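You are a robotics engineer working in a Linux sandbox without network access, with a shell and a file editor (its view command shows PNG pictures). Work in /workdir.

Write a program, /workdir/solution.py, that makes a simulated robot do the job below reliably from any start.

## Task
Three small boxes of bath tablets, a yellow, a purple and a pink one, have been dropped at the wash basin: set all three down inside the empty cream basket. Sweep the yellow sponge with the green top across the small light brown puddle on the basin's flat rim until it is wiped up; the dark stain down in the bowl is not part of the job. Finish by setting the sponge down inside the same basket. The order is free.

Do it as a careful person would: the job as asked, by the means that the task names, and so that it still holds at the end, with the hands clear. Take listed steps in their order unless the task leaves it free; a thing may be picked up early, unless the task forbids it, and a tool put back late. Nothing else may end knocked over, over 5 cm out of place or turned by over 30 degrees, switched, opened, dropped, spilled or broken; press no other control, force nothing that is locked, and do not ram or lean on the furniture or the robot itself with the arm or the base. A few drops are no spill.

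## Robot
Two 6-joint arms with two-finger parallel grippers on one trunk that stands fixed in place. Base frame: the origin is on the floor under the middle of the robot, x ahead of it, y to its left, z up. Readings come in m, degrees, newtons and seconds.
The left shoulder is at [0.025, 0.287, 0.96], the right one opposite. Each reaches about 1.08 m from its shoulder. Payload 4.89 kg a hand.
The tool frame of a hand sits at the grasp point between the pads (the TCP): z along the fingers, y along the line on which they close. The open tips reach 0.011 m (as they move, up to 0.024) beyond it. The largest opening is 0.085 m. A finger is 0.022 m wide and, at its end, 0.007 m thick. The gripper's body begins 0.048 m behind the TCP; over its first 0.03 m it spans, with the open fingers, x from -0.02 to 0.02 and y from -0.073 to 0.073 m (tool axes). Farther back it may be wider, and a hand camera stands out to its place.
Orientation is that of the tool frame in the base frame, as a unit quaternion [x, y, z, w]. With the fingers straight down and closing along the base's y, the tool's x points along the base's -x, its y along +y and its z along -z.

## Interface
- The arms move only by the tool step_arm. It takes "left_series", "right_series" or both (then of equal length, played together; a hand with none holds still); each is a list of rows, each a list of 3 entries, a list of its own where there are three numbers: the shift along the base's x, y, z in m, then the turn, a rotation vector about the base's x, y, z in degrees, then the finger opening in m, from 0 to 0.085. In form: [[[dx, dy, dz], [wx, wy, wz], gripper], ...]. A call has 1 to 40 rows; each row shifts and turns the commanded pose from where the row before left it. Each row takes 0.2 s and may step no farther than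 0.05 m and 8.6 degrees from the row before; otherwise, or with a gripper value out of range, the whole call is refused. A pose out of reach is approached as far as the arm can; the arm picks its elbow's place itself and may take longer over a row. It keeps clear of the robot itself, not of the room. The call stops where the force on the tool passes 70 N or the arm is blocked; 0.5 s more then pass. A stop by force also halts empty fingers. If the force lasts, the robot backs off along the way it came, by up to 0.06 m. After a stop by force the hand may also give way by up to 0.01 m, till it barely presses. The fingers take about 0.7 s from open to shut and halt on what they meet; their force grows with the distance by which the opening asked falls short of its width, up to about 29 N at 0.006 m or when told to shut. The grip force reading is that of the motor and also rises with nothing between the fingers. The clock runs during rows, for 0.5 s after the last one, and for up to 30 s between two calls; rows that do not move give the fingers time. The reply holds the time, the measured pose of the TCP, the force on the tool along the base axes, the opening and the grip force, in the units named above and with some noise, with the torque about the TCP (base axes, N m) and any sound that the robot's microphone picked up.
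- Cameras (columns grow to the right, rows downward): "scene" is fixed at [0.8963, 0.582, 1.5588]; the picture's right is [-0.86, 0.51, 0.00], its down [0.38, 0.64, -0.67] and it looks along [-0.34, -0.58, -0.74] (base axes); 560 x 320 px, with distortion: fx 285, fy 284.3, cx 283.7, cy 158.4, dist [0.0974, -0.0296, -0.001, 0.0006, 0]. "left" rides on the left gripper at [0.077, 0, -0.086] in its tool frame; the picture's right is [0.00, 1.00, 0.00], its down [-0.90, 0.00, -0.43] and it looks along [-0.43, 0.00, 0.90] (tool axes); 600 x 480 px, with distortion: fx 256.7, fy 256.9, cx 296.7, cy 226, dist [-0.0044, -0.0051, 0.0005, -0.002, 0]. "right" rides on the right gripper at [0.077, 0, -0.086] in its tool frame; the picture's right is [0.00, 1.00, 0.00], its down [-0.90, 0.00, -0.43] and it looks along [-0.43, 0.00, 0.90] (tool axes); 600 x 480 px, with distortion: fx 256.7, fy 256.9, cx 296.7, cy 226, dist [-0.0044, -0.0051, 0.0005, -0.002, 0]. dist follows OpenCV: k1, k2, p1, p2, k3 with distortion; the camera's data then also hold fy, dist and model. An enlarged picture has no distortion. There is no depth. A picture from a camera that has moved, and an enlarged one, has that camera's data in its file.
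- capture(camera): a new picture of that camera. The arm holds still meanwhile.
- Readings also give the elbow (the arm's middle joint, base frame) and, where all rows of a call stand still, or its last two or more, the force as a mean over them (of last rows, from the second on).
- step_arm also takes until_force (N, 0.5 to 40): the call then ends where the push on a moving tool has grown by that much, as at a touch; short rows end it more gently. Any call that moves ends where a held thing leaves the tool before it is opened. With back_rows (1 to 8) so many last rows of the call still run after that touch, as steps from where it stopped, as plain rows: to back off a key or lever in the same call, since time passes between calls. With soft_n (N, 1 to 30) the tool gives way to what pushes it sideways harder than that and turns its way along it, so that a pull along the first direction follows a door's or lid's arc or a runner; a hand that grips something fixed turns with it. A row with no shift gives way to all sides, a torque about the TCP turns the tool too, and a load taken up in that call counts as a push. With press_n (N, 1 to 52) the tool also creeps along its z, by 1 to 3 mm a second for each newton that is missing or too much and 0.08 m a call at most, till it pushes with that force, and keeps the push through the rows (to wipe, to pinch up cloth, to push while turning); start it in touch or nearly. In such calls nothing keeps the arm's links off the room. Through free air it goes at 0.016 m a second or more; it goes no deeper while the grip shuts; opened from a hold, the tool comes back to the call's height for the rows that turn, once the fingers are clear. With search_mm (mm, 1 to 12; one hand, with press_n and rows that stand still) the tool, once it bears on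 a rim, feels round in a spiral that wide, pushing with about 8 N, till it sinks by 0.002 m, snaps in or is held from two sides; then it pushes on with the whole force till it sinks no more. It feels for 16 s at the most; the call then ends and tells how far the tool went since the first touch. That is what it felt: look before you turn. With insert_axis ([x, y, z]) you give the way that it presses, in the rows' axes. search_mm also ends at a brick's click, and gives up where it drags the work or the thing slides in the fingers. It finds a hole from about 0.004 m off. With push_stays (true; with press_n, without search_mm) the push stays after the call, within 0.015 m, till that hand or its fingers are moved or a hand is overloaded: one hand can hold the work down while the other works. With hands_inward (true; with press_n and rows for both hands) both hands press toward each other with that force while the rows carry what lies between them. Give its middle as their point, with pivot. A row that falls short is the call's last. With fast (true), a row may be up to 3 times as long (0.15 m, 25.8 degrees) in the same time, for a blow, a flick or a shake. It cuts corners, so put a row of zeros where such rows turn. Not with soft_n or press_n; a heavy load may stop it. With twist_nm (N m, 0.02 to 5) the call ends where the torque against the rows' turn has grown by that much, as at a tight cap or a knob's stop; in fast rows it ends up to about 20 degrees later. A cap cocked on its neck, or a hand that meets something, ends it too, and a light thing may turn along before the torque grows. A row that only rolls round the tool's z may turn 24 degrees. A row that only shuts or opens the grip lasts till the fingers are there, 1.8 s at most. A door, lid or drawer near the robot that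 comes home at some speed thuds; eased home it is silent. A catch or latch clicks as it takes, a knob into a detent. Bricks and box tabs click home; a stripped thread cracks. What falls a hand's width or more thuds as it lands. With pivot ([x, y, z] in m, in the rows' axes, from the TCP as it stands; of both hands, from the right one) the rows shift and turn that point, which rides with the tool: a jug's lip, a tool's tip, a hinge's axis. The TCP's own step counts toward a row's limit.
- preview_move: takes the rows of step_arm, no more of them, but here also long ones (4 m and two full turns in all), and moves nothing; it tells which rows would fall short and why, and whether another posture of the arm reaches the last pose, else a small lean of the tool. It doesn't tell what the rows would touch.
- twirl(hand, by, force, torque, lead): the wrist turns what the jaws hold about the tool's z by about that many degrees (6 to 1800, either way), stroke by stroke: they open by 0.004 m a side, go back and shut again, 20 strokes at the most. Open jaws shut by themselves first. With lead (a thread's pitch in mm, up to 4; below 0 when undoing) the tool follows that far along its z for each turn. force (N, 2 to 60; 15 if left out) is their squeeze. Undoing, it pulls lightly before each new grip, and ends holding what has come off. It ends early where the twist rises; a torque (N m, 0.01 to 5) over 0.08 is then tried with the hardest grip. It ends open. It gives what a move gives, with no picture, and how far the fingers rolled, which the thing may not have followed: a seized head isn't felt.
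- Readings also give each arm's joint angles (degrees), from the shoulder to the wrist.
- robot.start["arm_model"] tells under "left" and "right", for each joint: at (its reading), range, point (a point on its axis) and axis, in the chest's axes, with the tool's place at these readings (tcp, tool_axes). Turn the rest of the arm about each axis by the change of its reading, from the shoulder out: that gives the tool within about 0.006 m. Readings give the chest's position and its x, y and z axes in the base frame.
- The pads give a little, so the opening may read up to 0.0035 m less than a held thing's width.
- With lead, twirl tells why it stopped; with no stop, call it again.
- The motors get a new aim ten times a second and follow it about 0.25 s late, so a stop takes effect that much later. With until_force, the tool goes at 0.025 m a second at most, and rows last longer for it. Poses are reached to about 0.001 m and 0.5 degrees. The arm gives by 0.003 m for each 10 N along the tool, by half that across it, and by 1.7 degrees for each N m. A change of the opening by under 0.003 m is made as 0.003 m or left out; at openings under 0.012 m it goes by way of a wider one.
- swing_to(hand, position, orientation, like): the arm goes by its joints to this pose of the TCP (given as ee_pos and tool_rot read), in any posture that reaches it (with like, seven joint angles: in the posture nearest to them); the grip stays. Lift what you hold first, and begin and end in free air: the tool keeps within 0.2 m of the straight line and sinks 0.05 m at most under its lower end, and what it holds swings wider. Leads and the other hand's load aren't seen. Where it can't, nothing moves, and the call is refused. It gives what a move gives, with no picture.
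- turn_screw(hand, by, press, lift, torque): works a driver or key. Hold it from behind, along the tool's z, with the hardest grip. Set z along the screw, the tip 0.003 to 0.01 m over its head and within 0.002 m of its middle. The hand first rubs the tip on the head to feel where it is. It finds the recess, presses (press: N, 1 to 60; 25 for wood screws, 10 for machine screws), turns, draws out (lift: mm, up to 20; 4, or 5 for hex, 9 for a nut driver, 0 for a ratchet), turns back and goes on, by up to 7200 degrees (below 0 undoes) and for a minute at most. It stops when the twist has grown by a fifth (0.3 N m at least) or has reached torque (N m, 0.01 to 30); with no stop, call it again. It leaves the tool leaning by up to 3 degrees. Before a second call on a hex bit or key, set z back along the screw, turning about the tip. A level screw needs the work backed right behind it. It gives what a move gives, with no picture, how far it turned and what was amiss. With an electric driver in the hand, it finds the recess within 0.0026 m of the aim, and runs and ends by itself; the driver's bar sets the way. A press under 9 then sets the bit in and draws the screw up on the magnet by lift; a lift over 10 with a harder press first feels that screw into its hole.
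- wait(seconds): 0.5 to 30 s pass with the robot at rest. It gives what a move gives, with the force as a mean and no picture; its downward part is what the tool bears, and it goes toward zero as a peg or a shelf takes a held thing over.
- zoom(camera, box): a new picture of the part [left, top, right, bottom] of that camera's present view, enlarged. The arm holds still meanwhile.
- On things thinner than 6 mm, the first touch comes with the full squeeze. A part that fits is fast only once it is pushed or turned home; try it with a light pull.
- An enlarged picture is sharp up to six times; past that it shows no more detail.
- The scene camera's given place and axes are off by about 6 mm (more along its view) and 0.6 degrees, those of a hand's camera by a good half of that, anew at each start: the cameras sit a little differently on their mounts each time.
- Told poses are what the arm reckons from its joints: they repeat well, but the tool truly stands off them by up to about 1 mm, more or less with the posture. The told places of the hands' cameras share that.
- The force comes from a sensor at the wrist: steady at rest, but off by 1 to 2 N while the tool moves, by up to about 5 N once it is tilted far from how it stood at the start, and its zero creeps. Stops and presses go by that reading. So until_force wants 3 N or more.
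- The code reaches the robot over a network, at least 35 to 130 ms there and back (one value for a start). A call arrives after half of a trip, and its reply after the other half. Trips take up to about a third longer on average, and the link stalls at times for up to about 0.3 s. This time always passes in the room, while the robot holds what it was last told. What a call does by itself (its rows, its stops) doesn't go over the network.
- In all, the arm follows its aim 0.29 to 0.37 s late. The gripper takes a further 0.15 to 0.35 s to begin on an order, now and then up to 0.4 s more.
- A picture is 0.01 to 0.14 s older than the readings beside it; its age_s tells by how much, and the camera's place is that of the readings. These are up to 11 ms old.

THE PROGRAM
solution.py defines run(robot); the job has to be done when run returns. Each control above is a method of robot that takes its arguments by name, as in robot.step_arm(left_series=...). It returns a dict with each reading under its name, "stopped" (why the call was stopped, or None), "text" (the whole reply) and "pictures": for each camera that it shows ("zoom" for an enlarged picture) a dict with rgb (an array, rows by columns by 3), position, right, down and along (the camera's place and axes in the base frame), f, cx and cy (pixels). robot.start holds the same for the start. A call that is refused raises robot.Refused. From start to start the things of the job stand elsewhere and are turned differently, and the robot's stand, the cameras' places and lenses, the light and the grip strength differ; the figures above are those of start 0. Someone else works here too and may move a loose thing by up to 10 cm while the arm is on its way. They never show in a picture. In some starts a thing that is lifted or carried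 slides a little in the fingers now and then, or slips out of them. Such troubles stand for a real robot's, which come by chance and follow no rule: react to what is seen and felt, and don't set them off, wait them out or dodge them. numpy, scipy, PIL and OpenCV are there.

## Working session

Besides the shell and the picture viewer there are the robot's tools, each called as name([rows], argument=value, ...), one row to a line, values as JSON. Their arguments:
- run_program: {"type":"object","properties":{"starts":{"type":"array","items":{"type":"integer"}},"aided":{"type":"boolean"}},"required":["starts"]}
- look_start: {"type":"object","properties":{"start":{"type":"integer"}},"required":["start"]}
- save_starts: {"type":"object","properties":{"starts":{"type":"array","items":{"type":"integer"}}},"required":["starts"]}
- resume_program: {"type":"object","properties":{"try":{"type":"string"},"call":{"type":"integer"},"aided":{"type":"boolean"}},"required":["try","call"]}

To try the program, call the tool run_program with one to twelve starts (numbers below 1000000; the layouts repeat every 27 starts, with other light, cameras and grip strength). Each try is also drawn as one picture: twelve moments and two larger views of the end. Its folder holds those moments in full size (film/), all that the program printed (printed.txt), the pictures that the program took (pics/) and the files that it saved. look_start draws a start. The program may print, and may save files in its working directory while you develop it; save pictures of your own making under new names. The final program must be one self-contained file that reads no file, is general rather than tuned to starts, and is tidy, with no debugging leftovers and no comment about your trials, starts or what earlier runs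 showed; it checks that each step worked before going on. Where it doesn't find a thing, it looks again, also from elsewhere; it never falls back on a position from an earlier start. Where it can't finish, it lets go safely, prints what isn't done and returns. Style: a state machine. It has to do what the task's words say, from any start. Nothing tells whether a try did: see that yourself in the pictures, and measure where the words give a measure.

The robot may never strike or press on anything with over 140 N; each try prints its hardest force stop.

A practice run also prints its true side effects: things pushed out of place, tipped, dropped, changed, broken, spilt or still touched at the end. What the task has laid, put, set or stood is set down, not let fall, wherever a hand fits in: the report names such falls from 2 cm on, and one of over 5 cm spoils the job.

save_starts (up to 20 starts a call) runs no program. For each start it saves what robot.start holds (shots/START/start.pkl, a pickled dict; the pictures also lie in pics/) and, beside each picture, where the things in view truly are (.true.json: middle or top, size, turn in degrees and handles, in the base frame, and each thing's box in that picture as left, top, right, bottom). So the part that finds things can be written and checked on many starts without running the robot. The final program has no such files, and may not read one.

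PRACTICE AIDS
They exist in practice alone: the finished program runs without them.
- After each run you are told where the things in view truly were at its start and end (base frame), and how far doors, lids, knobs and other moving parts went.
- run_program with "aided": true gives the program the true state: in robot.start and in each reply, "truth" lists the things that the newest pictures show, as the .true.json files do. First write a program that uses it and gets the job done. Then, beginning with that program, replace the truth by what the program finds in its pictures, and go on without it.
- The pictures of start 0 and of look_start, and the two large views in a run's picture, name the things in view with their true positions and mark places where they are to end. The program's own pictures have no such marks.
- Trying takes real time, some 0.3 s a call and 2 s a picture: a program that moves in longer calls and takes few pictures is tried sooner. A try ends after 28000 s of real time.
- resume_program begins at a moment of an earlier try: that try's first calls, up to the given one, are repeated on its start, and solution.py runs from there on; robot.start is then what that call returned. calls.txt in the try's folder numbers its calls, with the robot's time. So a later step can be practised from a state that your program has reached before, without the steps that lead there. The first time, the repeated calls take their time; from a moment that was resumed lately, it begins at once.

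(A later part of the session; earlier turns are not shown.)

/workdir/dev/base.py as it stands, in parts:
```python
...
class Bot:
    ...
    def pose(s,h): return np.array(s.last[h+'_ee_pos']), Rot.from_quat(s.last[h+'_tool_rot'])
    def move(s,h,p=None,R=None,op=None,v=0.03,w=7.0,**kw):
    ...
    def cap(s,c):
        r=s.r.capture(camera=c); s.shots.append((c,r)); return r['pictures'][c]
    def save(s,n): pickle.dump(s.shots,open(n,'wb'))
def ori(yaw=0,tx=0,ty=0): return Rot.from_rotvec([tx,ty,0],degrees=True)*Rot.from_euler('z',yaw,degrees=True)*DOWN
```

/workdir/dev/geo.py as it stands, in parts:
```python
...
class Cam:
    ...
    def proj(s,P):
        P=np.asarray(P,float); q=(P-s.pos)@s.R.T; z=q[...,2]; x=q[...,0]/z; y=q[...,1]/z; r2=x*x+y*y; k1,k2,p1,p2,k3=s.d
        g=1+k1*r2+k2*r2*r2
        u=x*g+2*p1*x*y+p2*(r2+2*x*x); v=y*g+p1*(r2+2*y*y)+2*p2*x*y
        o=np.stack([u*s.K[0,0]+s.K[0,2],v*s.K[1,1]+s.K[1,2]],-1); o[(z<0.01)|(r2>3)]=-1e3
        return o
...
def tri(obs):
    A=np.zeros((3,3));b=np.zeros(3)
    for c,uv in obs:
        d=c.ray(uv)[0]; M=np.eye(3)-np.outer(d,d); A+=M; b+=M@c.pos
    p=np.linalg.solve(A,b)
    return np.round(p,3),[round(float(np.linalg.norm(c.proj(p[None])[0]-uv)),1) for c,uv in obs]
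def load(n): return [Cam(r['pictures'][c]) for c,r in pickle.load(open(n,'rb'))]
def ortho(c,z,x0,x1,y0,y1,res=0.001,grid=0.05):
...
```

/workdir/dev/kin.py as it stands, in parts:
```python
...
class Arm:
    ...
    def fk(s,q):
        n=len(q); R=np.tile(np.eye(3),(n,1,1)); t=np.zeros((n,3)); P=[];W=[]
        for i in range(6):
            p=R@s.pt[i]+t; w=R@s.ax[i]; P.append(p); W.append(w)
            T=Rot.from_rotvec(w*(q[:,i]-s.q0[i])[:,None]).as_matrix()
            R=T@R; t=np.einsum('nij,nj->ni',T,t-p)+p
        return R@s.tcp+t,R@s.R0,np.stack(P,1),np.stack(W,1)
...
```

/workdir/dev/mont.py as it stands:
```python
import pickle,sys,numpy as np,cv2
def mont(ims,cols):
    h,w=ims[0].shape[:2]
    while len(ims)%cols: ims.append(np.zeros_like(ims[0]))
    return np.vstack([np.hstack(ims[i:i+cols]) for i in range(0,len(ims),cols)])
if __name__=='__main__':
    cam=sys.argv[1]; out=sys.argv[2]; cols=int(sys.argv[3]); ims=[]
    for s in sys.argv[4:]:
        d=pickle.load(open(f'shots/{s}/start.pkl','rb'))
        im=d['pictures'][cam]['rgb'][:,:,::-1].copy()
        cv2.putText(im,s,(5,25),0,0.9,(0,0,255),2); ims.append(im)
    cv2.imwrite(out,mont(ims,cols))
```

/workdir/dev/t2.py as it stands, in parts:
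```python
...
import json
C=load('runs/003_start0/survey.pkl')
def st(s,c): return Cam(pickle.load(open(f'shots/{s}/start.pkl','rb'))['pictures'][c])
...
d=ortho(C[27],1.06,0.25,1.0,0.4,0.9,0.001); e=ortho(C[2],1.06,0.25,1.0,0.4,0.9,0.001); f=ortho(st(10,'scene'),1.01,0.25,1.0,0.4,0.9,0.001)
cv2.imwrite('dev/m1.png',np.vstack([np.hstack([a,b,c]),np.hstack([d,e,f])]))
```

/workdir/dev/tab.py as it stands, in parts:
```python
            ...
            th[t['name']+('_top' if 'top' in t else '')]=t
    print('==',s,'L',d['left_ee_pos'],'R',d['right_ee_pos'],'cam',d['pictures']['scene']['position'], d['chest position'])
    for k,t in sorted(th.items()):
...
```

```bash
cd /workdir; cat > dev/t4.py <<'E'
import sys,glob; sys.path.insert(0,'dev')
from geo import *; from mont import mont
from scipy.spatial.transform import Rotation as Rot
sh=pickle.load(open(sorted(glob.glob('runs/*/survey.pkl'))[-1],'rb'))
ims=[]
for i in (0,1,2,3,5,4):
    r=sh[i][1]; c=Cam(r['pictures']['right']); p=np.array(r['left_ee_pos']); R=Rot.from_quat(r['left_tool_rot']).as_matrix()
    ax=0 if i==3 else 1
    res=0.0005; Z,Y=np.meshgrid(np.arange(-0.25,0.05,res),np.arange(-0.13,0.13,res),indexing='ij')
    P=p+Z[...,None]*R[:,2]+Y[...,None]*R[:,ax]
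    uv=c.proj(P).astype(np.float32); im=cv2.remap(c.rgb[:,:,::-1],uv[...,0],uv[...,1],cv2.INTER_CUBIC)
    im=(255*(im/255.)**0.5).astype(np.uint8)
    for k,z in enumerate(np.arange(-0.25,0.05,0.02)+0.01): im[k*40+20,::4]=(0,0,255); cv2.putText(im,f'{z:.2f}',(0,k*40+20),0,0.4,(0,255,255))
    for k,y in enumerate(np.arange(-0.13,0.12,0.02)+0.01): im[::4,k*40+20]=(0,0,255); cv2.putText(im,f'{y*100:.0f}',(k*40+20,12),0,0.4,(0,255,255))
    ims.append(im); print(c.pos,p)
cv2.imwrite('dev/m1.png',mont(ims,3))
E
python3 dev/t4.py
```

```text
Traceback (most recent call last):
  File "/workdir/dev/t4.py", line 7, in <module>
    r=sh[i][1]; c=Cam(r['pictures']['right']); p=np.array(r['left_ee_pos']); R=Rot.from_quat(r['left_tool_rot']).as_matrix()
                                                          ~^^^^^^^^^^^^^^^
KeyError: 'left_ee_pos'
```

View /workdir/dev/m1.png

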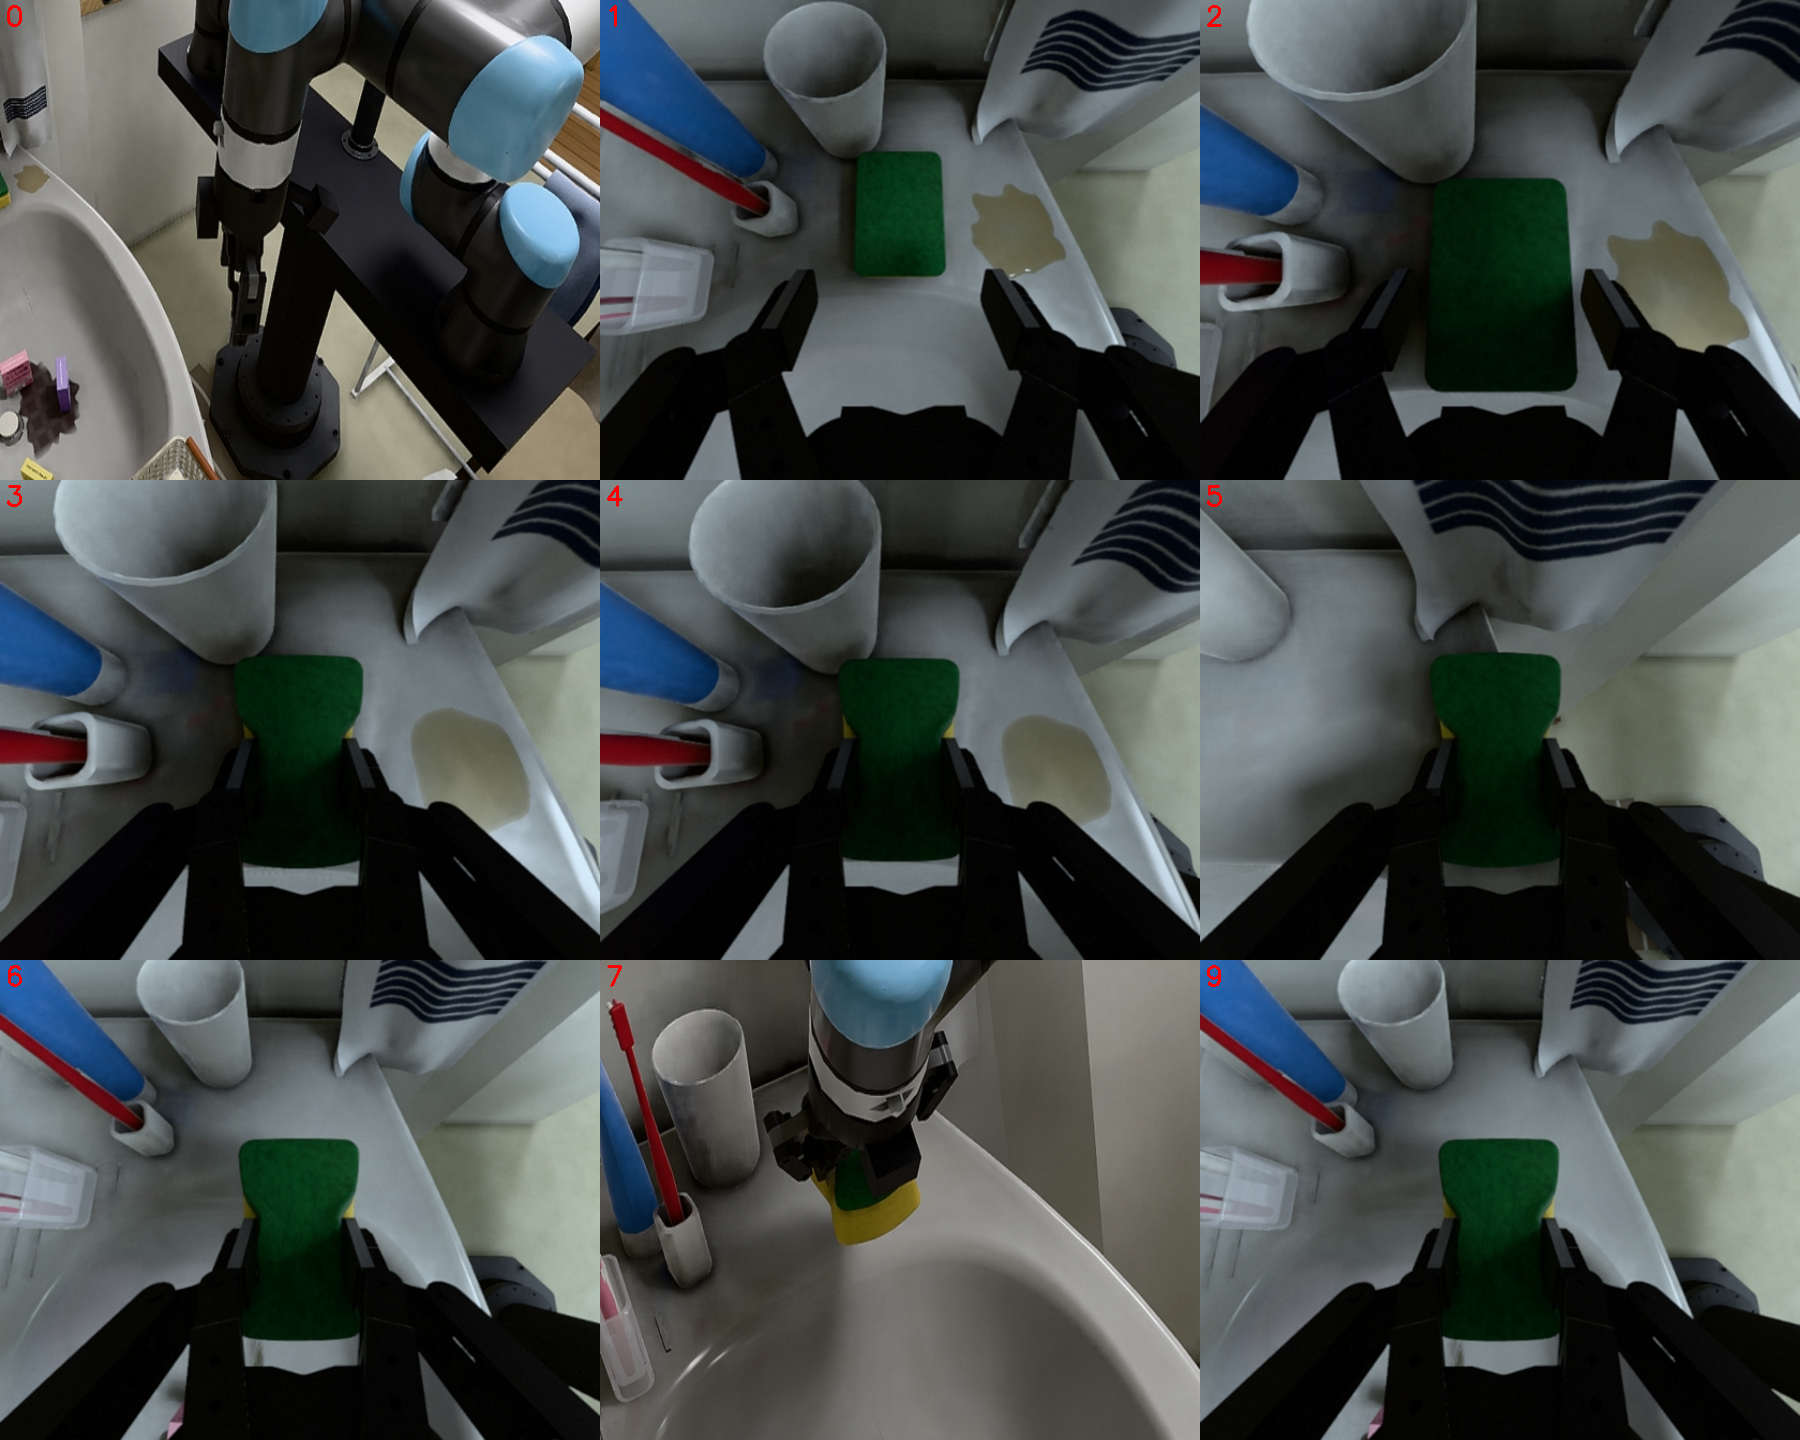

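```bash
cd /workdir; sed -i "s/p=np.array(r\['left_ee_pos'\]); R=Rot.from_quat(r\['left_tool_rot'\]).as_matrix()/p=np.array([0.72,0.157 if i==0 else 0.16,1.0]); R=ori([90,90,90,0,-45,-90][i]).as_matrix()/; s/^from geo import \*;/from base import ori; from geo import *;/" dev/t4.py; cat >> dev/t4.py <<'E'
from kin import Arm
print({k:v for k,v in sh[0][1].items() if k not in('pictures','truth')})
a=Arm(pickle.load(open('shots/0/start.pkl','rb')),'right')
p,R,P,W=a.fk(np.radians([[1.7, 25.8, 79.9, 108.8, 29.9, -86.9]])); print(p,P.round(3),W.round(2))
E
python3 dev/t4.py
```

```text
[ 0.7175 -0.1644  1.0972] [0.72  0.157 1.   ]
[ 0.7175 -0.1644  1.0972] [0.72 0.16 1.  ]
[ 0.7175 -0.1644  1.0972] [0.72 0.16 1.  ]
[ 0.7175 -0.1644  1.0972] [0.72 0.16 1.  ]
[ 0.7175 -0.1644  1.0972] [0.72 0.16 1.  ]
[ 0.7175 -0.1644  1.0972] [0.72 0.16 1.  ]
{'stopped': None, 'text': 'taken', 'taken': ''}
[[ 0.71833015 -0.05679569  1.12136253]] [[[ 0.06  -0.42   0.96 ]
  [ 0.056 -0.282  0.96 ]
  [ 0.245 -0.408  1.343]
  [ 0.622 -0.397  1.236]
  [ 0.618 -0.27   1.236]
  [ 0.718 -0.18   1.192]]] [[[ 0.    0.    1.  ]
  [-0.03  1.    0.  ]
  [-0.03  1.    0.  ]
  [ 0.03 -1.   -0.  ]
  [-1.   -0.03 -0.05]
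  [ 0.    0.87 -0.5 ]]]
```

View /workdir/dev/m1.png

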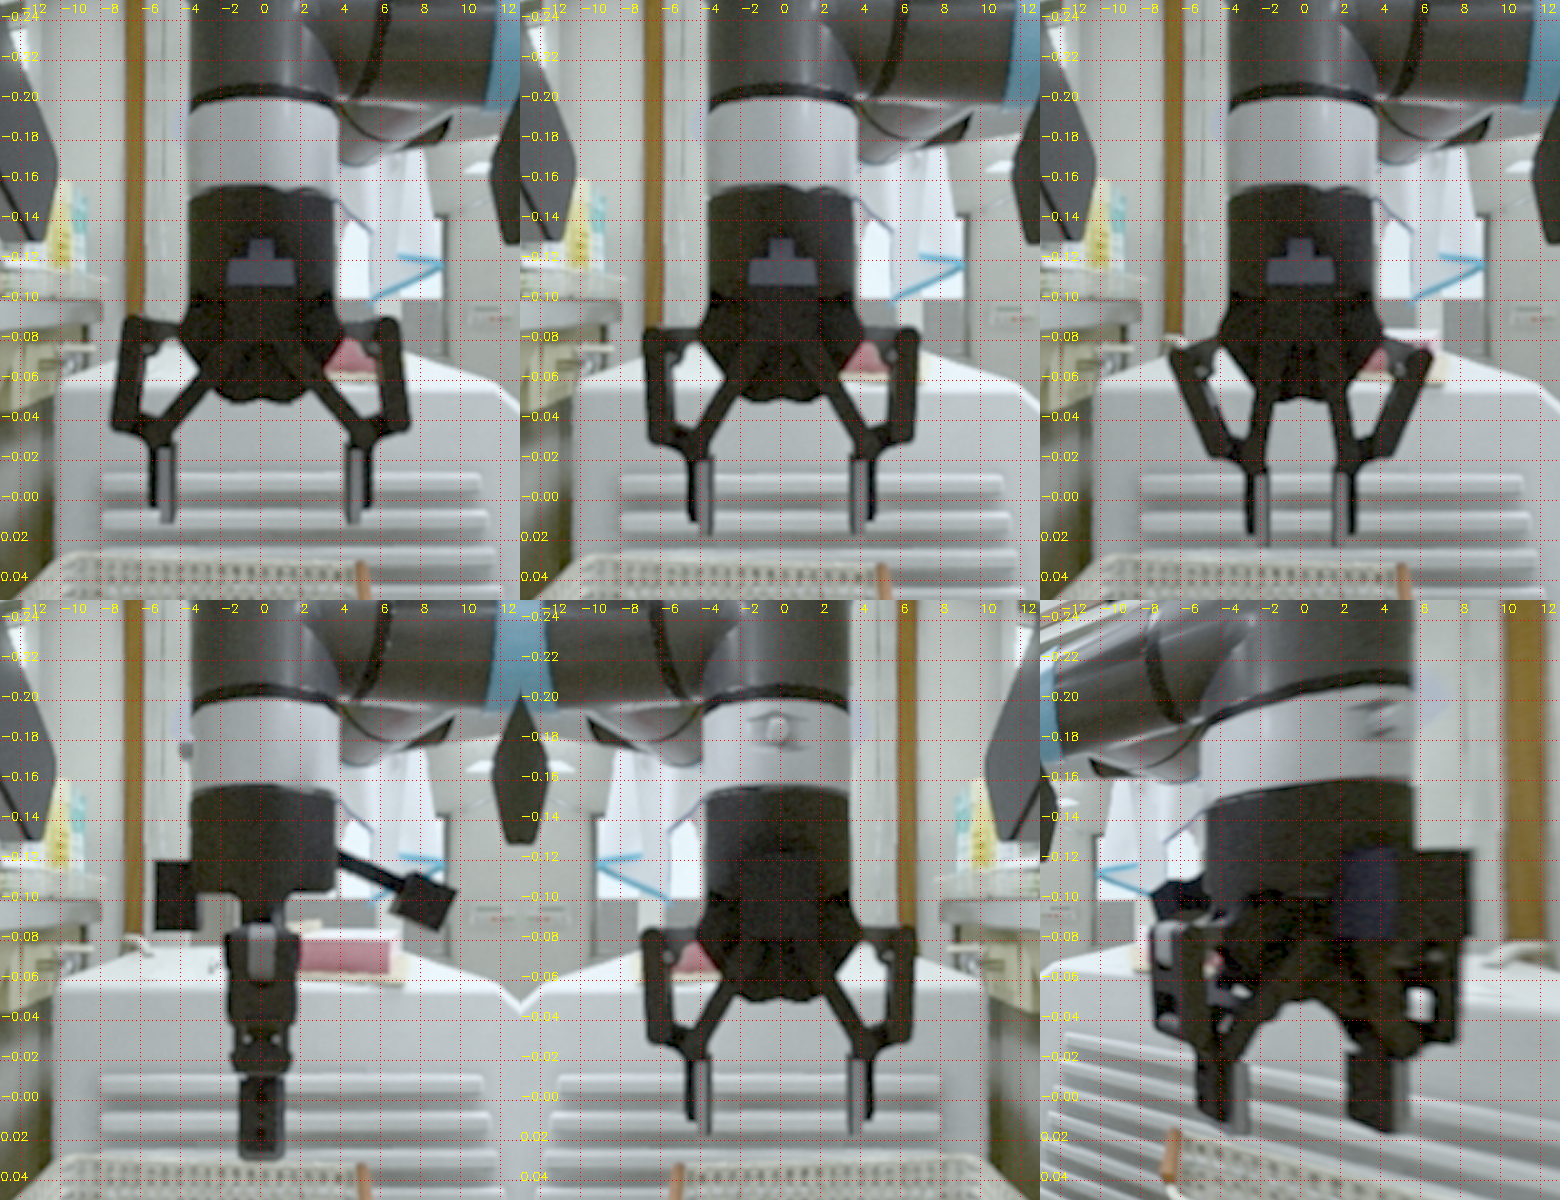

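```bash
cd /workdir; cat dev/base.py > solution.py; cat >> solution.py <<'E'
def run(robot):
    b=Bot(robot)
    u=np.array([np.cos(np.radians(6)),np.sin(np.radians(6)),0]); v=np.array([-u[1],u[0],0]); c0=np.array([0.775,0.355,0])
    def bask():
        b.cap('scene'); r=b.shots[-1][1]
        t=[t for t in r['truth'] if 'top' in t and 'basket' in t['name']][0]
        d=np.array(t['top'])-c0; return round(d@u,4),round(d@v,4),t['yaw']
    R=ori(96)
    b.move('left',[0.775,0.355,1.0],R,op=0.0); b.cap('left')
    for z in (0.868,0.835,0.802):
        c=c0+[0,0,z-0.024+0.048]
        b.move('left',c,R)
        for nm,d,half in (('v',-v*0.058,0.011),('v',v*0.058,0.011),('u',u*0.126,0.0075),('u',-u*0.126,0.0075)):
            if nm=='u' and z<0.85: continue
            b.move('left',c+d*0.7,R); b.move('left',c+d,R,v=0.003); p,_=b.pose('left'); k=bask()
            print('P',z,nm,round((p-c0)@u,4),round((p-c0)@v,4),k,b.last['left_contact_force'])
            b.move('left',c,R)
    b.move('left',[0.775,0.355,1.0],R)
    b.save('survey.pkl')
E
```

```text
(no output)
```

run_program(starts=[0], aided=true)

```text
start 0: the program ran to its end; ended at 47 s after 38 calls; force stops 0; side effects: sponge was laid on the spill, not wiped over it; picture: runs/008_start0/film.png
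truly, at the start (base frame, m): yuzu bath tablet box middle [0.854, 0.111, 0.673], turned 123.0 degrees; soap basket top [0.775, 0.355, 0.793], turned -84.0 degrees; lavender bath tablet box middle [0.746, -0.012, 0.673], turned -111.0 degrees; blossom bath tablet box middle [0.825, -0.083, 0.673], turned 177.0 degrees; sponge middle [0.75, -0.37, 0.806]; hand towel middle [0.623, -0.471, 1.028], its own corners [[0.677, -0.441, 0.791], [0.555, -0.466, 0.771], [0.555, -0.475, 0.836], [0.686, -0.483, 0.842]], 5% lying open; soap basket middle [0.771, 0.354, 0.833], turned -84.0 degrees; toothbrush middle [0.851, -0.376, 0.885], turned 10.0 degrees
truly, at the end (base frame, m): yuzu bath tablet box middle [0.854, 0.111, 0.673], turned 123.0 degrees; soap basket top [0.772, 0.353, 0.793], turned -84.0 degrees; lavender bath tablet box middle [0.746, -0.012, 0.673], turned -111.0 degrees; blossom bath tablet box middle [0.825, -0.083, 0.673], turned 177.0 degrees; sponge middle [0.75, -0.37, 0.806]; soap basket middle [0.768, 0.353, 0.833], turned -84.0 degrees; hand towel middle [0.623, -0.471, 1.028], its own corners [[0.677, -0.441, 0.791], [0.555, -0.466, 0.771], [0.555, -0.475, 0.836], [0.686, -0.483, 0.842]], 5% lying open; lip balm stick middle [0.99, 0.3, 0.824], turned -90.0 degrees; soap bar middle [0.968, 0.25, 0.802], turned -70.0 degrees; mirror heater switch middle [1.003, 0.228, 1.179], turned to -10.0 degrees (shut -10.0, open 10.0); baby oil bottle middle [1.049, 0.329, 1.19], turned -91.0 degrees; skin milk bottle middle [1.054, 0.387, 1.188], turned -93.0 degrees; mirror light switch middle [1.003, 0.228, 1.214], turned to -10.0 degrees (shut -10.0, open 10.0); baby oil bottle middle [1.094, 0.328, 1.19], turned -86.0 degrees; tissue box middle [0.601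, 0.682, 1.038], turned -76.0 degrees; flat tray middle [0.602, 0.687, 1.043], turned -76.0 degrees
truly, parts that move: mirror heater switch turns from -10 (shut) to 10 (open) degrees: -10 at the start, -10 to -10 on the way, -10 at the end; mirror light switch turns from -10 (shut) to 10 (open) degrees: -10 at the start, -10 to -10 on the way, -10 at the end; washer power button slides from 0 (shut) to 3 (open) mm: -0 at the start, -0 to -0 on the way, -0 at the end; drain knob slides from 0 (shut) to 24 (open) mm: -0 at the start, -0 to -0 on the way, -0 at the end; pop-up plug slides from 0 (shut) to 12 (open) mm: 12 at the start, 12 to 12 on the way, 12 at the end; washer start button slides from 0 (shut) to 3 (open) mm: -0 at the start, -0 to -0 on the way, -0 at the end; skin milk flip cap turns from 0 (shut) to 150 (open) degrees: -0 at the start, -0 to -0 on the way, -0 at the end; washer course button slides from 0 (shut) to 3 (open) mm: -0 at the start, -0 to -0 on the way, -0 at the end
 0.0, 79.6, 116.1, 90.2, 90.5] [0.2, 0.3, 0.0] []
left [0.687 0.346 0.892] err 0.0007 0.4 [-5.7, 25.8, 0.0, 96.1, 121.8, 89.7, 90.3] [0.3, 0.2, -0.3] []
left [0.65  0.342 0.893] err 0.0008 0.2 [-5.4, 21.5, 0.0, 102.8, 124.2, 90.1, 90.6] [0.1, 0.3, 0.5] []
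P 0.868 u -0.1262 0.0002 (np.float64(-0.0041), np.float64(-0.0006), -84.0) [0.1, 0.3, 0.5]
left [0.775 0.355 0.891] err 0.0009 0.3 [-5.5, 36.4, 0.0, 79.0, 115.2, 90.1, 90.4] [0.2, 0.0, 0.1] []
left [0.775 0.354 0.859] err 0.0008 0.1 [-5.5, 38.4, 0.0, 80.9, 119.2, 90.1, 90.5] [0.1, -0.1, 0.0] []
left [0.779 0.315 0.859] err 0.0008 0.2 [-2.3, 39.4, 0.0, 79.0, 118.4, 90.2, 93.7] [-0.2, 0.1, -0.1] []
left [0.781 0.296 0.859] err 0.0009 0.4 [-0.9, 39.9, 0.0, 78.3, 118.5, 89.9, 95.1] [-0.1, 0.8, 0.0] []
P 0.835 v 0.0002 -0.0588 (np.float64(-0.0036), np.float64(-0.0057), -84.0) [-0.1, 0.8, 0.0]
left [0.775 0.356 0.86 ] err 0.0008 0.0 [-5.6, 38.4, 0.0, 80.9, 119.2, 90.0, 90.4] [-0.3, -0.2, 0.0] []
left [0.771 0.395 0.859] err 0.0006 0.2 [-8.9, 37.6, 0.0, 82.5, 120.0, 89.9, 87.2] [0.3, -0.3, 0.3] []
left [0.768 0.413 0.859] err 0.0006 0.2 [-10.3, 37.2, 0.0, 83.0, 120.2, 89.9, 85.7] [0.0, -0.8, -0.4] []
P 0.835 v -0.0005 0.0582 (np.float64(-0.0036), np.float64(0.0044), -84.0) [0.0, -0.8, -0.4]
left [0.776 0.355 0.858] err 0.0008 0.2 [-5.5, 38.5, 0.0, 80.8, 119.2, 90.1, 90.5] [-0.4, 0.2, 0.2] []
left [0.775 0.354 0.826] err 0.0007 0.2 [-5.5, 40.7, 0.0, 82.3, 122.9, 90.1, 90.6] [-0.3, 0.5, 0.3] []
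left [0.78  0.316 0.826] err 0.001 0.3 [-2.3, 41.8, 0.0, 80.4, 122.1, 90.2, 93.8] [-0.1, 0.4, 0.0] []
left [0.781 0.297 0.827] err 0.0014 0.5 [-0.9, 42.2, 0.0, 79.4, 121.5, 90.0, 94.6] [-0.9, 1.8, 2.7] []
P 0.802 v 0.0001 -0.0582 (np.float64(-0.0035), np.float64(-0.0047), -85.0) [-0.9, 1.8, 2.7]
left [0.774 0.356 0.825] err 0.0015 0.6 [-5.7, 40.6, 0.0, 83.0, 123.9, 89.6, 90.3] [-0.5, -0.2, -0.2] []
left [0.772 0.391 0.83 ] err 0.0065 0.4 [-8.5, 39.7, 0.0, 83.7, 123.7, 90.1, 87.4] [0.1, 0.4, 0.0] []
STOP stopped in row 8 (left hand): the arm was blocked (forearm on something outside); the commanded pose is now the measured one
left [0.771 0.402 0.834] err 0.0135 0.9 [-9.4, 39.3, 0.0, 84.0, 124.0, 90.2, 86.2] [-0.9, -2.3, 1.5] []
P 0.802 v 0.0011 0.0472 (np.float64(-0.0032), np.float64(-0.0017), -84.0) [-0.9, -2.3, 1.5]
left [0.776 0.356 0.824] err 0.0028 0.3 [-5.7, 40.9, 0.0, 82.3, 123.3, 90.0, 90.1] [-0.5, 0.6, -0.3] []
left [0.775 0.355 1.   ] err 0.0006 0.2 [-5.5, 31.4, 0.0, 70.5, 101.9, 90.0, 90.7] [-0.2, -0.3, -0.3] []
```

```bash
cd /workdir; grep '^P' $(ls -d runs/* | tail -1)/printed.txt; cat > dev/t5.py <<'E'
import sys,glob; sys.path.insert(0,'dev')
from geo import *
C=load('runs/003_start0/survey.pkl')
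u=np.array([np.cos(np.radians(6)),np.sin(np.radians(6)),0]); v=np.array([-u[1],u[0],0]); c0=np.array([0.775,0.355,0])
ims=[]
for c,z in ((C[33],0.793),(C[33],0.874),(C[0],0.874),(C[33],0.835)):
    U,V=np.meshgrid(np.arange(-0.16,0.16,0.0004),np.arange(-0.09,0.09,0.0004),indexing='ij')
    uv=c.proj(c0+U[...,None]*u+V[...,None]*v+[0,0,z]).astype(np.float32); im=cv2.remap(c.rgb[:,:,::-1],uv[...,0],uv[...,1],cv2.INTER_CUBIC)
    for k in range(16): im[k*50,::4]=(0,0,255); cv2.putText(im,f'{k*2-16}',(0,k*50),0,0.4,(0,255,255))
    for k in range(9): im[::4,k*50+25]=(0,0,255); cv2.putText(im,f'{k*2-8}',(k*50+25,12),0,0.4,(0,255,255))
    ims.append(im)
cv2.imwrite('dev/m1.png',np.hstack(ims))
E
python3 dev/t5.py
```

```text
P 0.868 v 0.0001 -0.0576 (np.float64(0.0), np.float64(0.0), -84.0) [-0.3, 0.5, -0.3]
P 0.868 v 0.0005 0.0582 (np.float64(0.0), np.float64(0.0), -84.0) [-0.3, -0.2, 0.0]
P 0.868 u 0.1265 -0.0002 (np.float64(0.0), np.float64(0.0), -84.0) [-0.2, 0.1, -0.1]
P 0.868 u -0.1262 0.0002 (np.float64(-0.0041), np.float64(-0.0006), -84.0) [0.1, 0.3, 0.5]
P 0.835 v 0.0002 -0.0588 (np.float64(-0.0036), np.float64(-0.0057), -84.0) [-0.1, 0.8, 0.0]
P 0.835 v -0.0005 0.0582 (np.float64(-0.0036), np.float64(0.0044), -84.0) [0.0, -0.8, -0.4]
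P 0.802 v 0.0001 -0.0582 (np.float64(-0.0035), np.float64(-0.0047), -85.0) [-0.9, 1.8, 2.7]
P 0.802 v 0.0011 0.0472 (np.float64(-0.0032), np.float64(-0.0017), -84.0) [-0.9, -2.3, 1.5]
```

View /workdir/dev/m1.png

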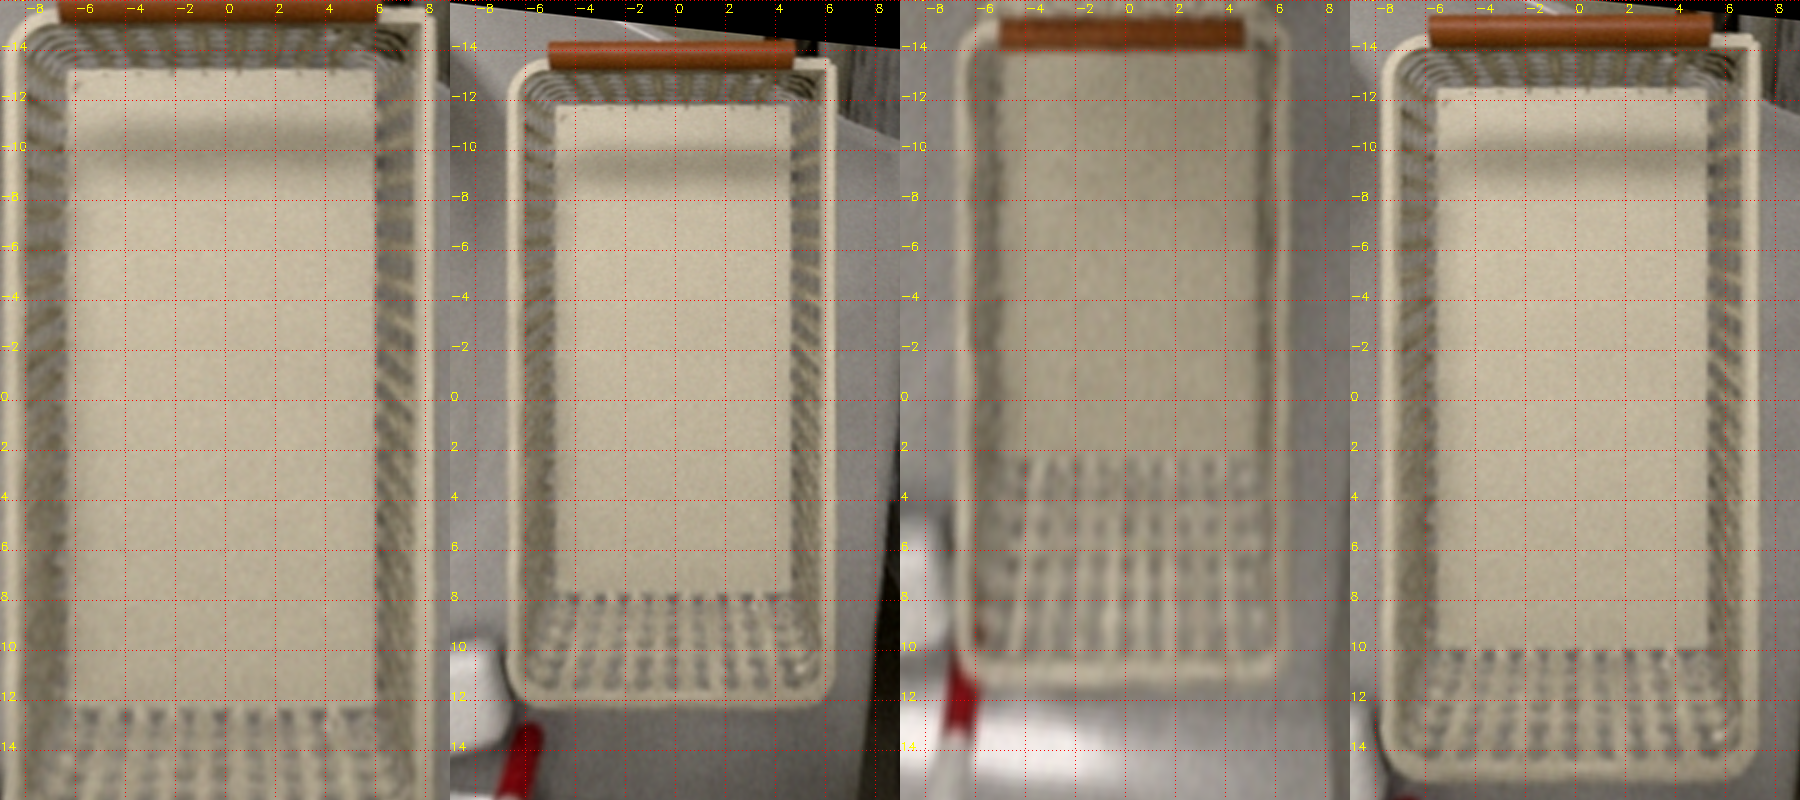

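```bash
cd /workdir; cat > dev/t6.py <<'E'
import sys,glob,json; sys.path.insert(0,'dev')
from geo import *
from scipy.spatial.transform import Rotation as Rot
import itertools
np.set_printoptions(precision=2,suppress=True,linewidth=200)
S=np.array(list(itertools.product((-.5,.5),repeat=3)))
acc={}
for s in range(27):
    d=pickle.load(open(f'shots/{s}/start.pkl','rb'))
    th={}
    for c in ['left','right','scene']:
        for t in json.load(open(f'shots/{s}/pics/000_{c}.true.json'))['things']: th[t['name']+('_top' if 'top' in t else '')]=t
    off=th['sponge']['centre'][1]+0.37
    line=f'{s} '
    for cn in ('left','right','scene'):
        c=Cam(d['pictures'][cn]); im=cv2.GaussianBlur(c.rgb.astype(np.float32),(0,0),0.8)
        X,Y=np.meshgrid(np.arange(0.6,0.95,0.01),np.arange(-0.25,0.22,0.01)+off)
        uv=c.proj(np.stack([X,Y,X*0+0.79],-1)).reshape(-1,2).round().astype(int); ok=(uv>=0).all(1)&(uv[:,0]<im.shape[1])&(uv[:,1]<im.shape[0])
        px=im[uv[ok,1],uv[ok,0]]; px=px[px.mean(1)>50]
        g=np.median(px/px.mean(1,keepdims=True),0); L=np.median(px.mean(1))
        line+=f'{cn} {g} {L:.0f} | '
        w=im/g/L; hsv=cv2.cvtColor(w.astype(np.float32),cv2.COLOR_RGB2HSV)
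        def take(name,P):
            m=np.zeros(im.shape[:2],np.uint8); q=c.proj(P)
            if q.min()<0: return
            cv2.fillConvexPoly(m,cv2.convexHull(q.round().astype(np.int32)),1); m=cv2.erode(m,np.ones((7,7)))
            v=hsv[(m>0)&(im.max(2)>35)]
            if len(v)>30: acc.setdefault((name,cn=='scene'),[]).append(v[::max(1,len(v)//200)])
        for n in ('yuzu','lavender','blossom'):
            t=th[n+' bath tablet box']; take(n,np.array(t['centre'])+Rot.from_euler('z',t['yaw'],degrees=True).apply(S*t['size']))
        take('green',np.array([0.75,-0.37+off,0.822])+S*[0.055,0.085,0])
        take('puddle',np.array([0.652,-0.36+off,0.79])+S*[0.04,0.04,0])
        take('basket',np.array([0.8,0.357+off,0.793])+S*[0.15,0.09,0])
        take('stain',np.array([0.79,-0.02+off,0.643])+S*[0.06,0.07,0])
        take('rim',np.array([0.555,-0.02+off,0.79])+S*[0.03,0.2,0])
        take('floor',np.array([0.65,-0.35+off,0.0])+S*[0.1,0.15,0])
        take('handle',np.array([0.639,0.341+off,0.87])+S*[0.02,0.08,0.02])
    print(line)
for k,v in sorted(acc.items()):
    v=np.vstack(v); h=v[:,0].copy()
    if k[0] in('blossom','stain','handle'): h=(h+180)%360-180
    q=[2,10,25,50,75,90,98]
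    print(k,'H',np.percentile(h,q).round(0),'S',np.percentile(v[:,1],q),'V',np.percentile(v[:,2],q))
E
python3 dev/t6.py
```

```text
0 left [1.05 1.   0.95] 128 | right [0.94 1.02 1.05] 105 | scene [1.02 1.   0.97] 115 | 
1 left [1.01 1.   0.99] 137 | right [0.98 1.   1.02] 123 | scene [1.02 0.99 0.99] 132 | 
2 left [1.03 0.99 0.98] 137 | right [1.04 0.99 0.97] 124 | scene [1.02 1.   0.98] 138 | 
3 left [1.   0.99 1.01] 123 | right [1.01 0.99 1.  ] 102 | scene [1.06 0.98 0.96] 111 | 
4 left [1.04 0.98 0.98] 119 | right [1.01 1.   1.  ] 111 | scene [1.01 1.   1.  ] 116 | 
5 left [1.01 0.99 1.  ] 142 | right [1.06 0.98 0.96] 122 | scene [1.06 0.99 0.95] 117 | 
6 left [1.01 0.99 1.  ] 122 | right [0.97 1.   1.03] 164 | scene [1.05 0.99 0.96] 128 | 
7 left [1.05 0.99 0.95] 135 | right [1.02 1.   0.98] 126 | scene [1.03 1.   0.97] 119 | 
8 left [1.05 0.99 0.96] 126 | right [0.97 1.   1.03] 109 | scene [1.02 1.   0.98] 128 | 
9 left [1.02 1.   0.98] 127 | right [1.02 0.99 0.99] 128 | scene [1.05 0.99 0.96] 149 | 
10 left [1.03 0.99 0.98] 149 | right [1.04 0.98 0.98] 136 | scene [1.03 0.99 0.98] 131 | 
11 left [1.02 1.   0.99] 100 | right [1. 1. 1.] 124 | scene [1.02 1.   0.99] 116 | 
12 left [1.02 0.99 0.98] 120 | right [1. 1. 1.] 124 | scene [1.01 0.99 1.  ] 117 | 
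13 left [1.03 1.   0.97] 154 | right [1.02 1.   0.98] 123 | scene [1.07 0.98 0.95] 137 | 
14 left [1. 1. 1.] 142 | right [1.01 1.   0.99] 124 | scene [1. 1. 1.] 129 | 
15 left [1.   1.   1.01] 134 | right [1.01 0.98 1.  ] 111 | scene [1.02 1.   0.98] 123 | 
16 left [1.06 0.99 0.95] 115 | right [1.   1.   0.99] 128 | scene [1.01 1.01 0.98] 121 | 
17 left [1.01 1.01 0.98] 131 | right [1.03 1.   0.97] 92 | scene [1.02 1.   0.98] 111 | 
18 left [1.01 0.99 1.  ] 116 | right [1.03 0.99 0.98] 142 | scene [0.99 0.99 1.02] 120 | 
19 left [1.   0.99 1.  ] 139 | right [1.01 1.   0.99] 113 | scene [1.03 1.   0.96] 120 | 
20 left [1. 1. 1.] 131 | right [1.06 0.98 0.96] 137 | scene [1.03 0.99 0.98] 117 | 
21 left [1.04 1.   0.97] 125 | right [1.03 1.   0.98] 124 | scene [1.1  0.99 0.91] 130 | 
22 left [0.99 1.   1.01] 112 | right [1.01 0.99 1.  ] 112 | scene [1. 1. 1.] 113 | 
23 left [1.02 1.   0.99] 147 | right [1.   0.99 1.01] 133 | scene [1.03 1.   0.97] 129 | 
24 left [1.03 0.99 0.98] 115 | right [1.01 0.99 1.  ] 137 | scene [1.02 0.99 0.98] 120 | 
25 left [1.07 0.98 0.94] 120 | right [1.04 0.99 0.97] 130 | scene [1.11 0.98 0.92] 126 | 
26 left [1.02 0.99 0.99] 119 | right [1.04 0.99 0.97] 123 | scene [1.04 0.99 0.97] 111 | 
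('basket', False) H [ 44.  46.  48.  49.  50.  53. 240.] S [0.03 0.11 0.13 0.13 0.15 0.17 0.19] V [0.45 0.75 0.84 1.02 1.12 1.19 1.26]
('basket', True) H [ 46.  48.  50.  51.  53.  56. 206.] S [0.03 0.1  0.11 0.12 0.13 0.13 0.17] V [0.75 1.   1.07 1.14 1.21 1.3  1.5 ]
('blossom', False) H [-139.  -24.  -22.  -20.  -17.   -9.    9.] S [0.04 0.21 0.25 0.34 0.4  0.44 0.52] V [0.5  0.75 0.9  1.05 1.33 1.52 1.62]
('blossom', True) H [-28. -24. -22. -19. -17. -14.  -9.] S [0.17 0.24 0.31 0.41 0.49 0.56 0.62] V [0.46 0.6  0.71 0.84 1.08 1.37 1.6 ]
('floor', False) H [ 46.  51.  52.  55. 167. 216. 234.] S [0.01 0.01 0.02 0.15 0.16 0.17 0.18] V [0.7  0.82 0.9  0.97 1.23 1.42 1.53]
('floor', True) H [  7.  15.  43.  51. 183. 263. 351.] S [0.   0.01 0.02 0.1  0.16 0.26 0.69] V [0.33 0.43 0.73 0.88 1.05 1.14 1.31]
('green', False) H [135. 137. 138. 140. 141. 141. 142.] S [0.51 0.59 0.68 0.77 0.83 0.86 0.9 ] V [0.37 0.42 0.46 0.52 0.57 0.6  0.66]
('green', True) H [105. 135. 136. 138. 140. 141. 144.] S [0.42 0.48 0.54 0.61 0.69 0.75 0.8 ] V [0.39 0.43 0.46 0.54 0.58 0.64 0.7 ]
('handle', False) H [23. 24. 25. 27. 40. 48. 51.] S [0.1  0.12 0.16 0.47 0.72 0.78 0.83] V [0.7  0.77 0.84 0.93 1.08 1.22 1.33]
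('handle', True) H [12. 23. 24. 26. 30. 40. 48.] S [0.03 0.16 0.28 0.59 0.74 0.8  0.85] V [0.55 0.62 0.68 0.78 0.9  1.09 1.26]
('lavender', False) H [256. 257. 258. 259. 262. 265. 269.] S [0.2  0.24 0.27 0.3  0.42 0.53 0.64] V [0.45 0.6  0.77 1.13 1.43 1.52 1.62]
('lavender', True) H [255. 257. 261. 266. 271. 277. 289.] S [0.19 0.26 0.3  0.42 0.56 0.65 0.74] V [0.35 0.44 0.52 0.6  0.87 1.34 1.51]
('puddle', False) H [41. 42. 43. 44. 44. 45. 46.] S [0.25 0.27 0.28 0.3  0.33 0.38 0.45] V [0.52 0.59 0.8  0.86 0.91 0.95 0.99]
('rim', False) H [ 86. 164. 192. 208. 221. 237. 272.] S [0.   0.   0.01 0.01 0.01 0.02 0.02] V [1.18 1.21 1.24 1.29 1.35 1.41 1.52]
('rim', True) H [ 74. 192. 202. 208. 216. 223. 235.] S [0.01 0.01 0.02 0.02 0.02 0.03 0.03] V [0.89 1.2  1.22 1.28 1.33 1.36 1.41]
('stain', False) H [-127.  -88.   10.   15.   22.   48.   53.] S [0.04 0.25 0.28 0.35 0.46 0.62 0.82] V [0.28 0.3  0.33 0.37 0.43 0.96 1.5 ]
('stain', True) H [-3.  0.  5. 12. 44. 53. 54.] S [0.19 0.23 0.28 0.36 0.49 0.7  0.91] V [0.27 0.3  0.33 0.36 0.45 0.97 1.46]
('yuzu', False) H [ 51.  52.  53.  53.  53.  54. 229.] S [0.05 0.43 0.48 0.59 0.73 0.81 0.87] V [0.56 0.85 0.95 1.11 1.32 1.45 1.56]
('yuzu', True) H [50. 52. 52. 53. 54. 54. 55.] S [0.18 0.41 0.47 0.66 0.77 0.82 0.91] V [0.42 0.59 0.73 0.88 1.08 1.35 1.51]
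```

```bash
cd /workdir; cat > dev/t7.py <<'E'
import sys,glob; sys.path.insert(0,'dev')
from geo import *
from mont import mont
C=load('runs/003_start0/survey.pkl')
print('slot',tri([(C[1],(386,167)),(C[3],(327,103)),(C[19],(515,326)),(C[21],(381,234)),(C[25],(241,148)),(C[31],(276,252)),(C[33],(131,267)),(C[35],(86,310))]))
print('plug',tri([(C[15],(371,188)),(C[17],(314,234)),(C[19],(432,234)),(C[21],(335,158)),(C[31],(232,172)),(C[33],(112,195)),(C[35],(71,215)),(C[39],(281,262))]))
ims=[]
for i in (23,0,17,21,33,39):
    ims.append(ortho(C[i],0.658,0.82,0.92,-0.07,0.03,0.0004,0.02)[:250,:250])
for i in (23,0,17,21,33,31):
    ims.append(ortho(C[i],0.76,0.90,1.0,0.02,0.12,0.0004,0.02)[:250,:250])
def st(s,c): return Cam(pickle.load(open(f'shots/{s}/start.pkl','rb'))['pictures'][c])
a=mont(ims,6)
b=np.vstack([ortho(st(s,c),0.785,0.48,0.68,-0.55,0.5,0.0007)[:280,:1500] for s,c in((2,'right'),(2,'left'),(13,'right'),(10,'left'))])
cv2.imwrite('dev/m1.png',np.vstack([a,b]))
E
python3 dev/t7.py
```

```text
slot (array([0.957, 0.063, 0.77 ]), [1.5, 1.0, 0.8, 1.8, 0.4, 1.9, 2.2, 1.9])
plug (array([ 0.869, -0.021,  0.648]), [0.5, 1.3, 2.7, 0.7, 0.3, 1.6, 1.6, 3.2])
```

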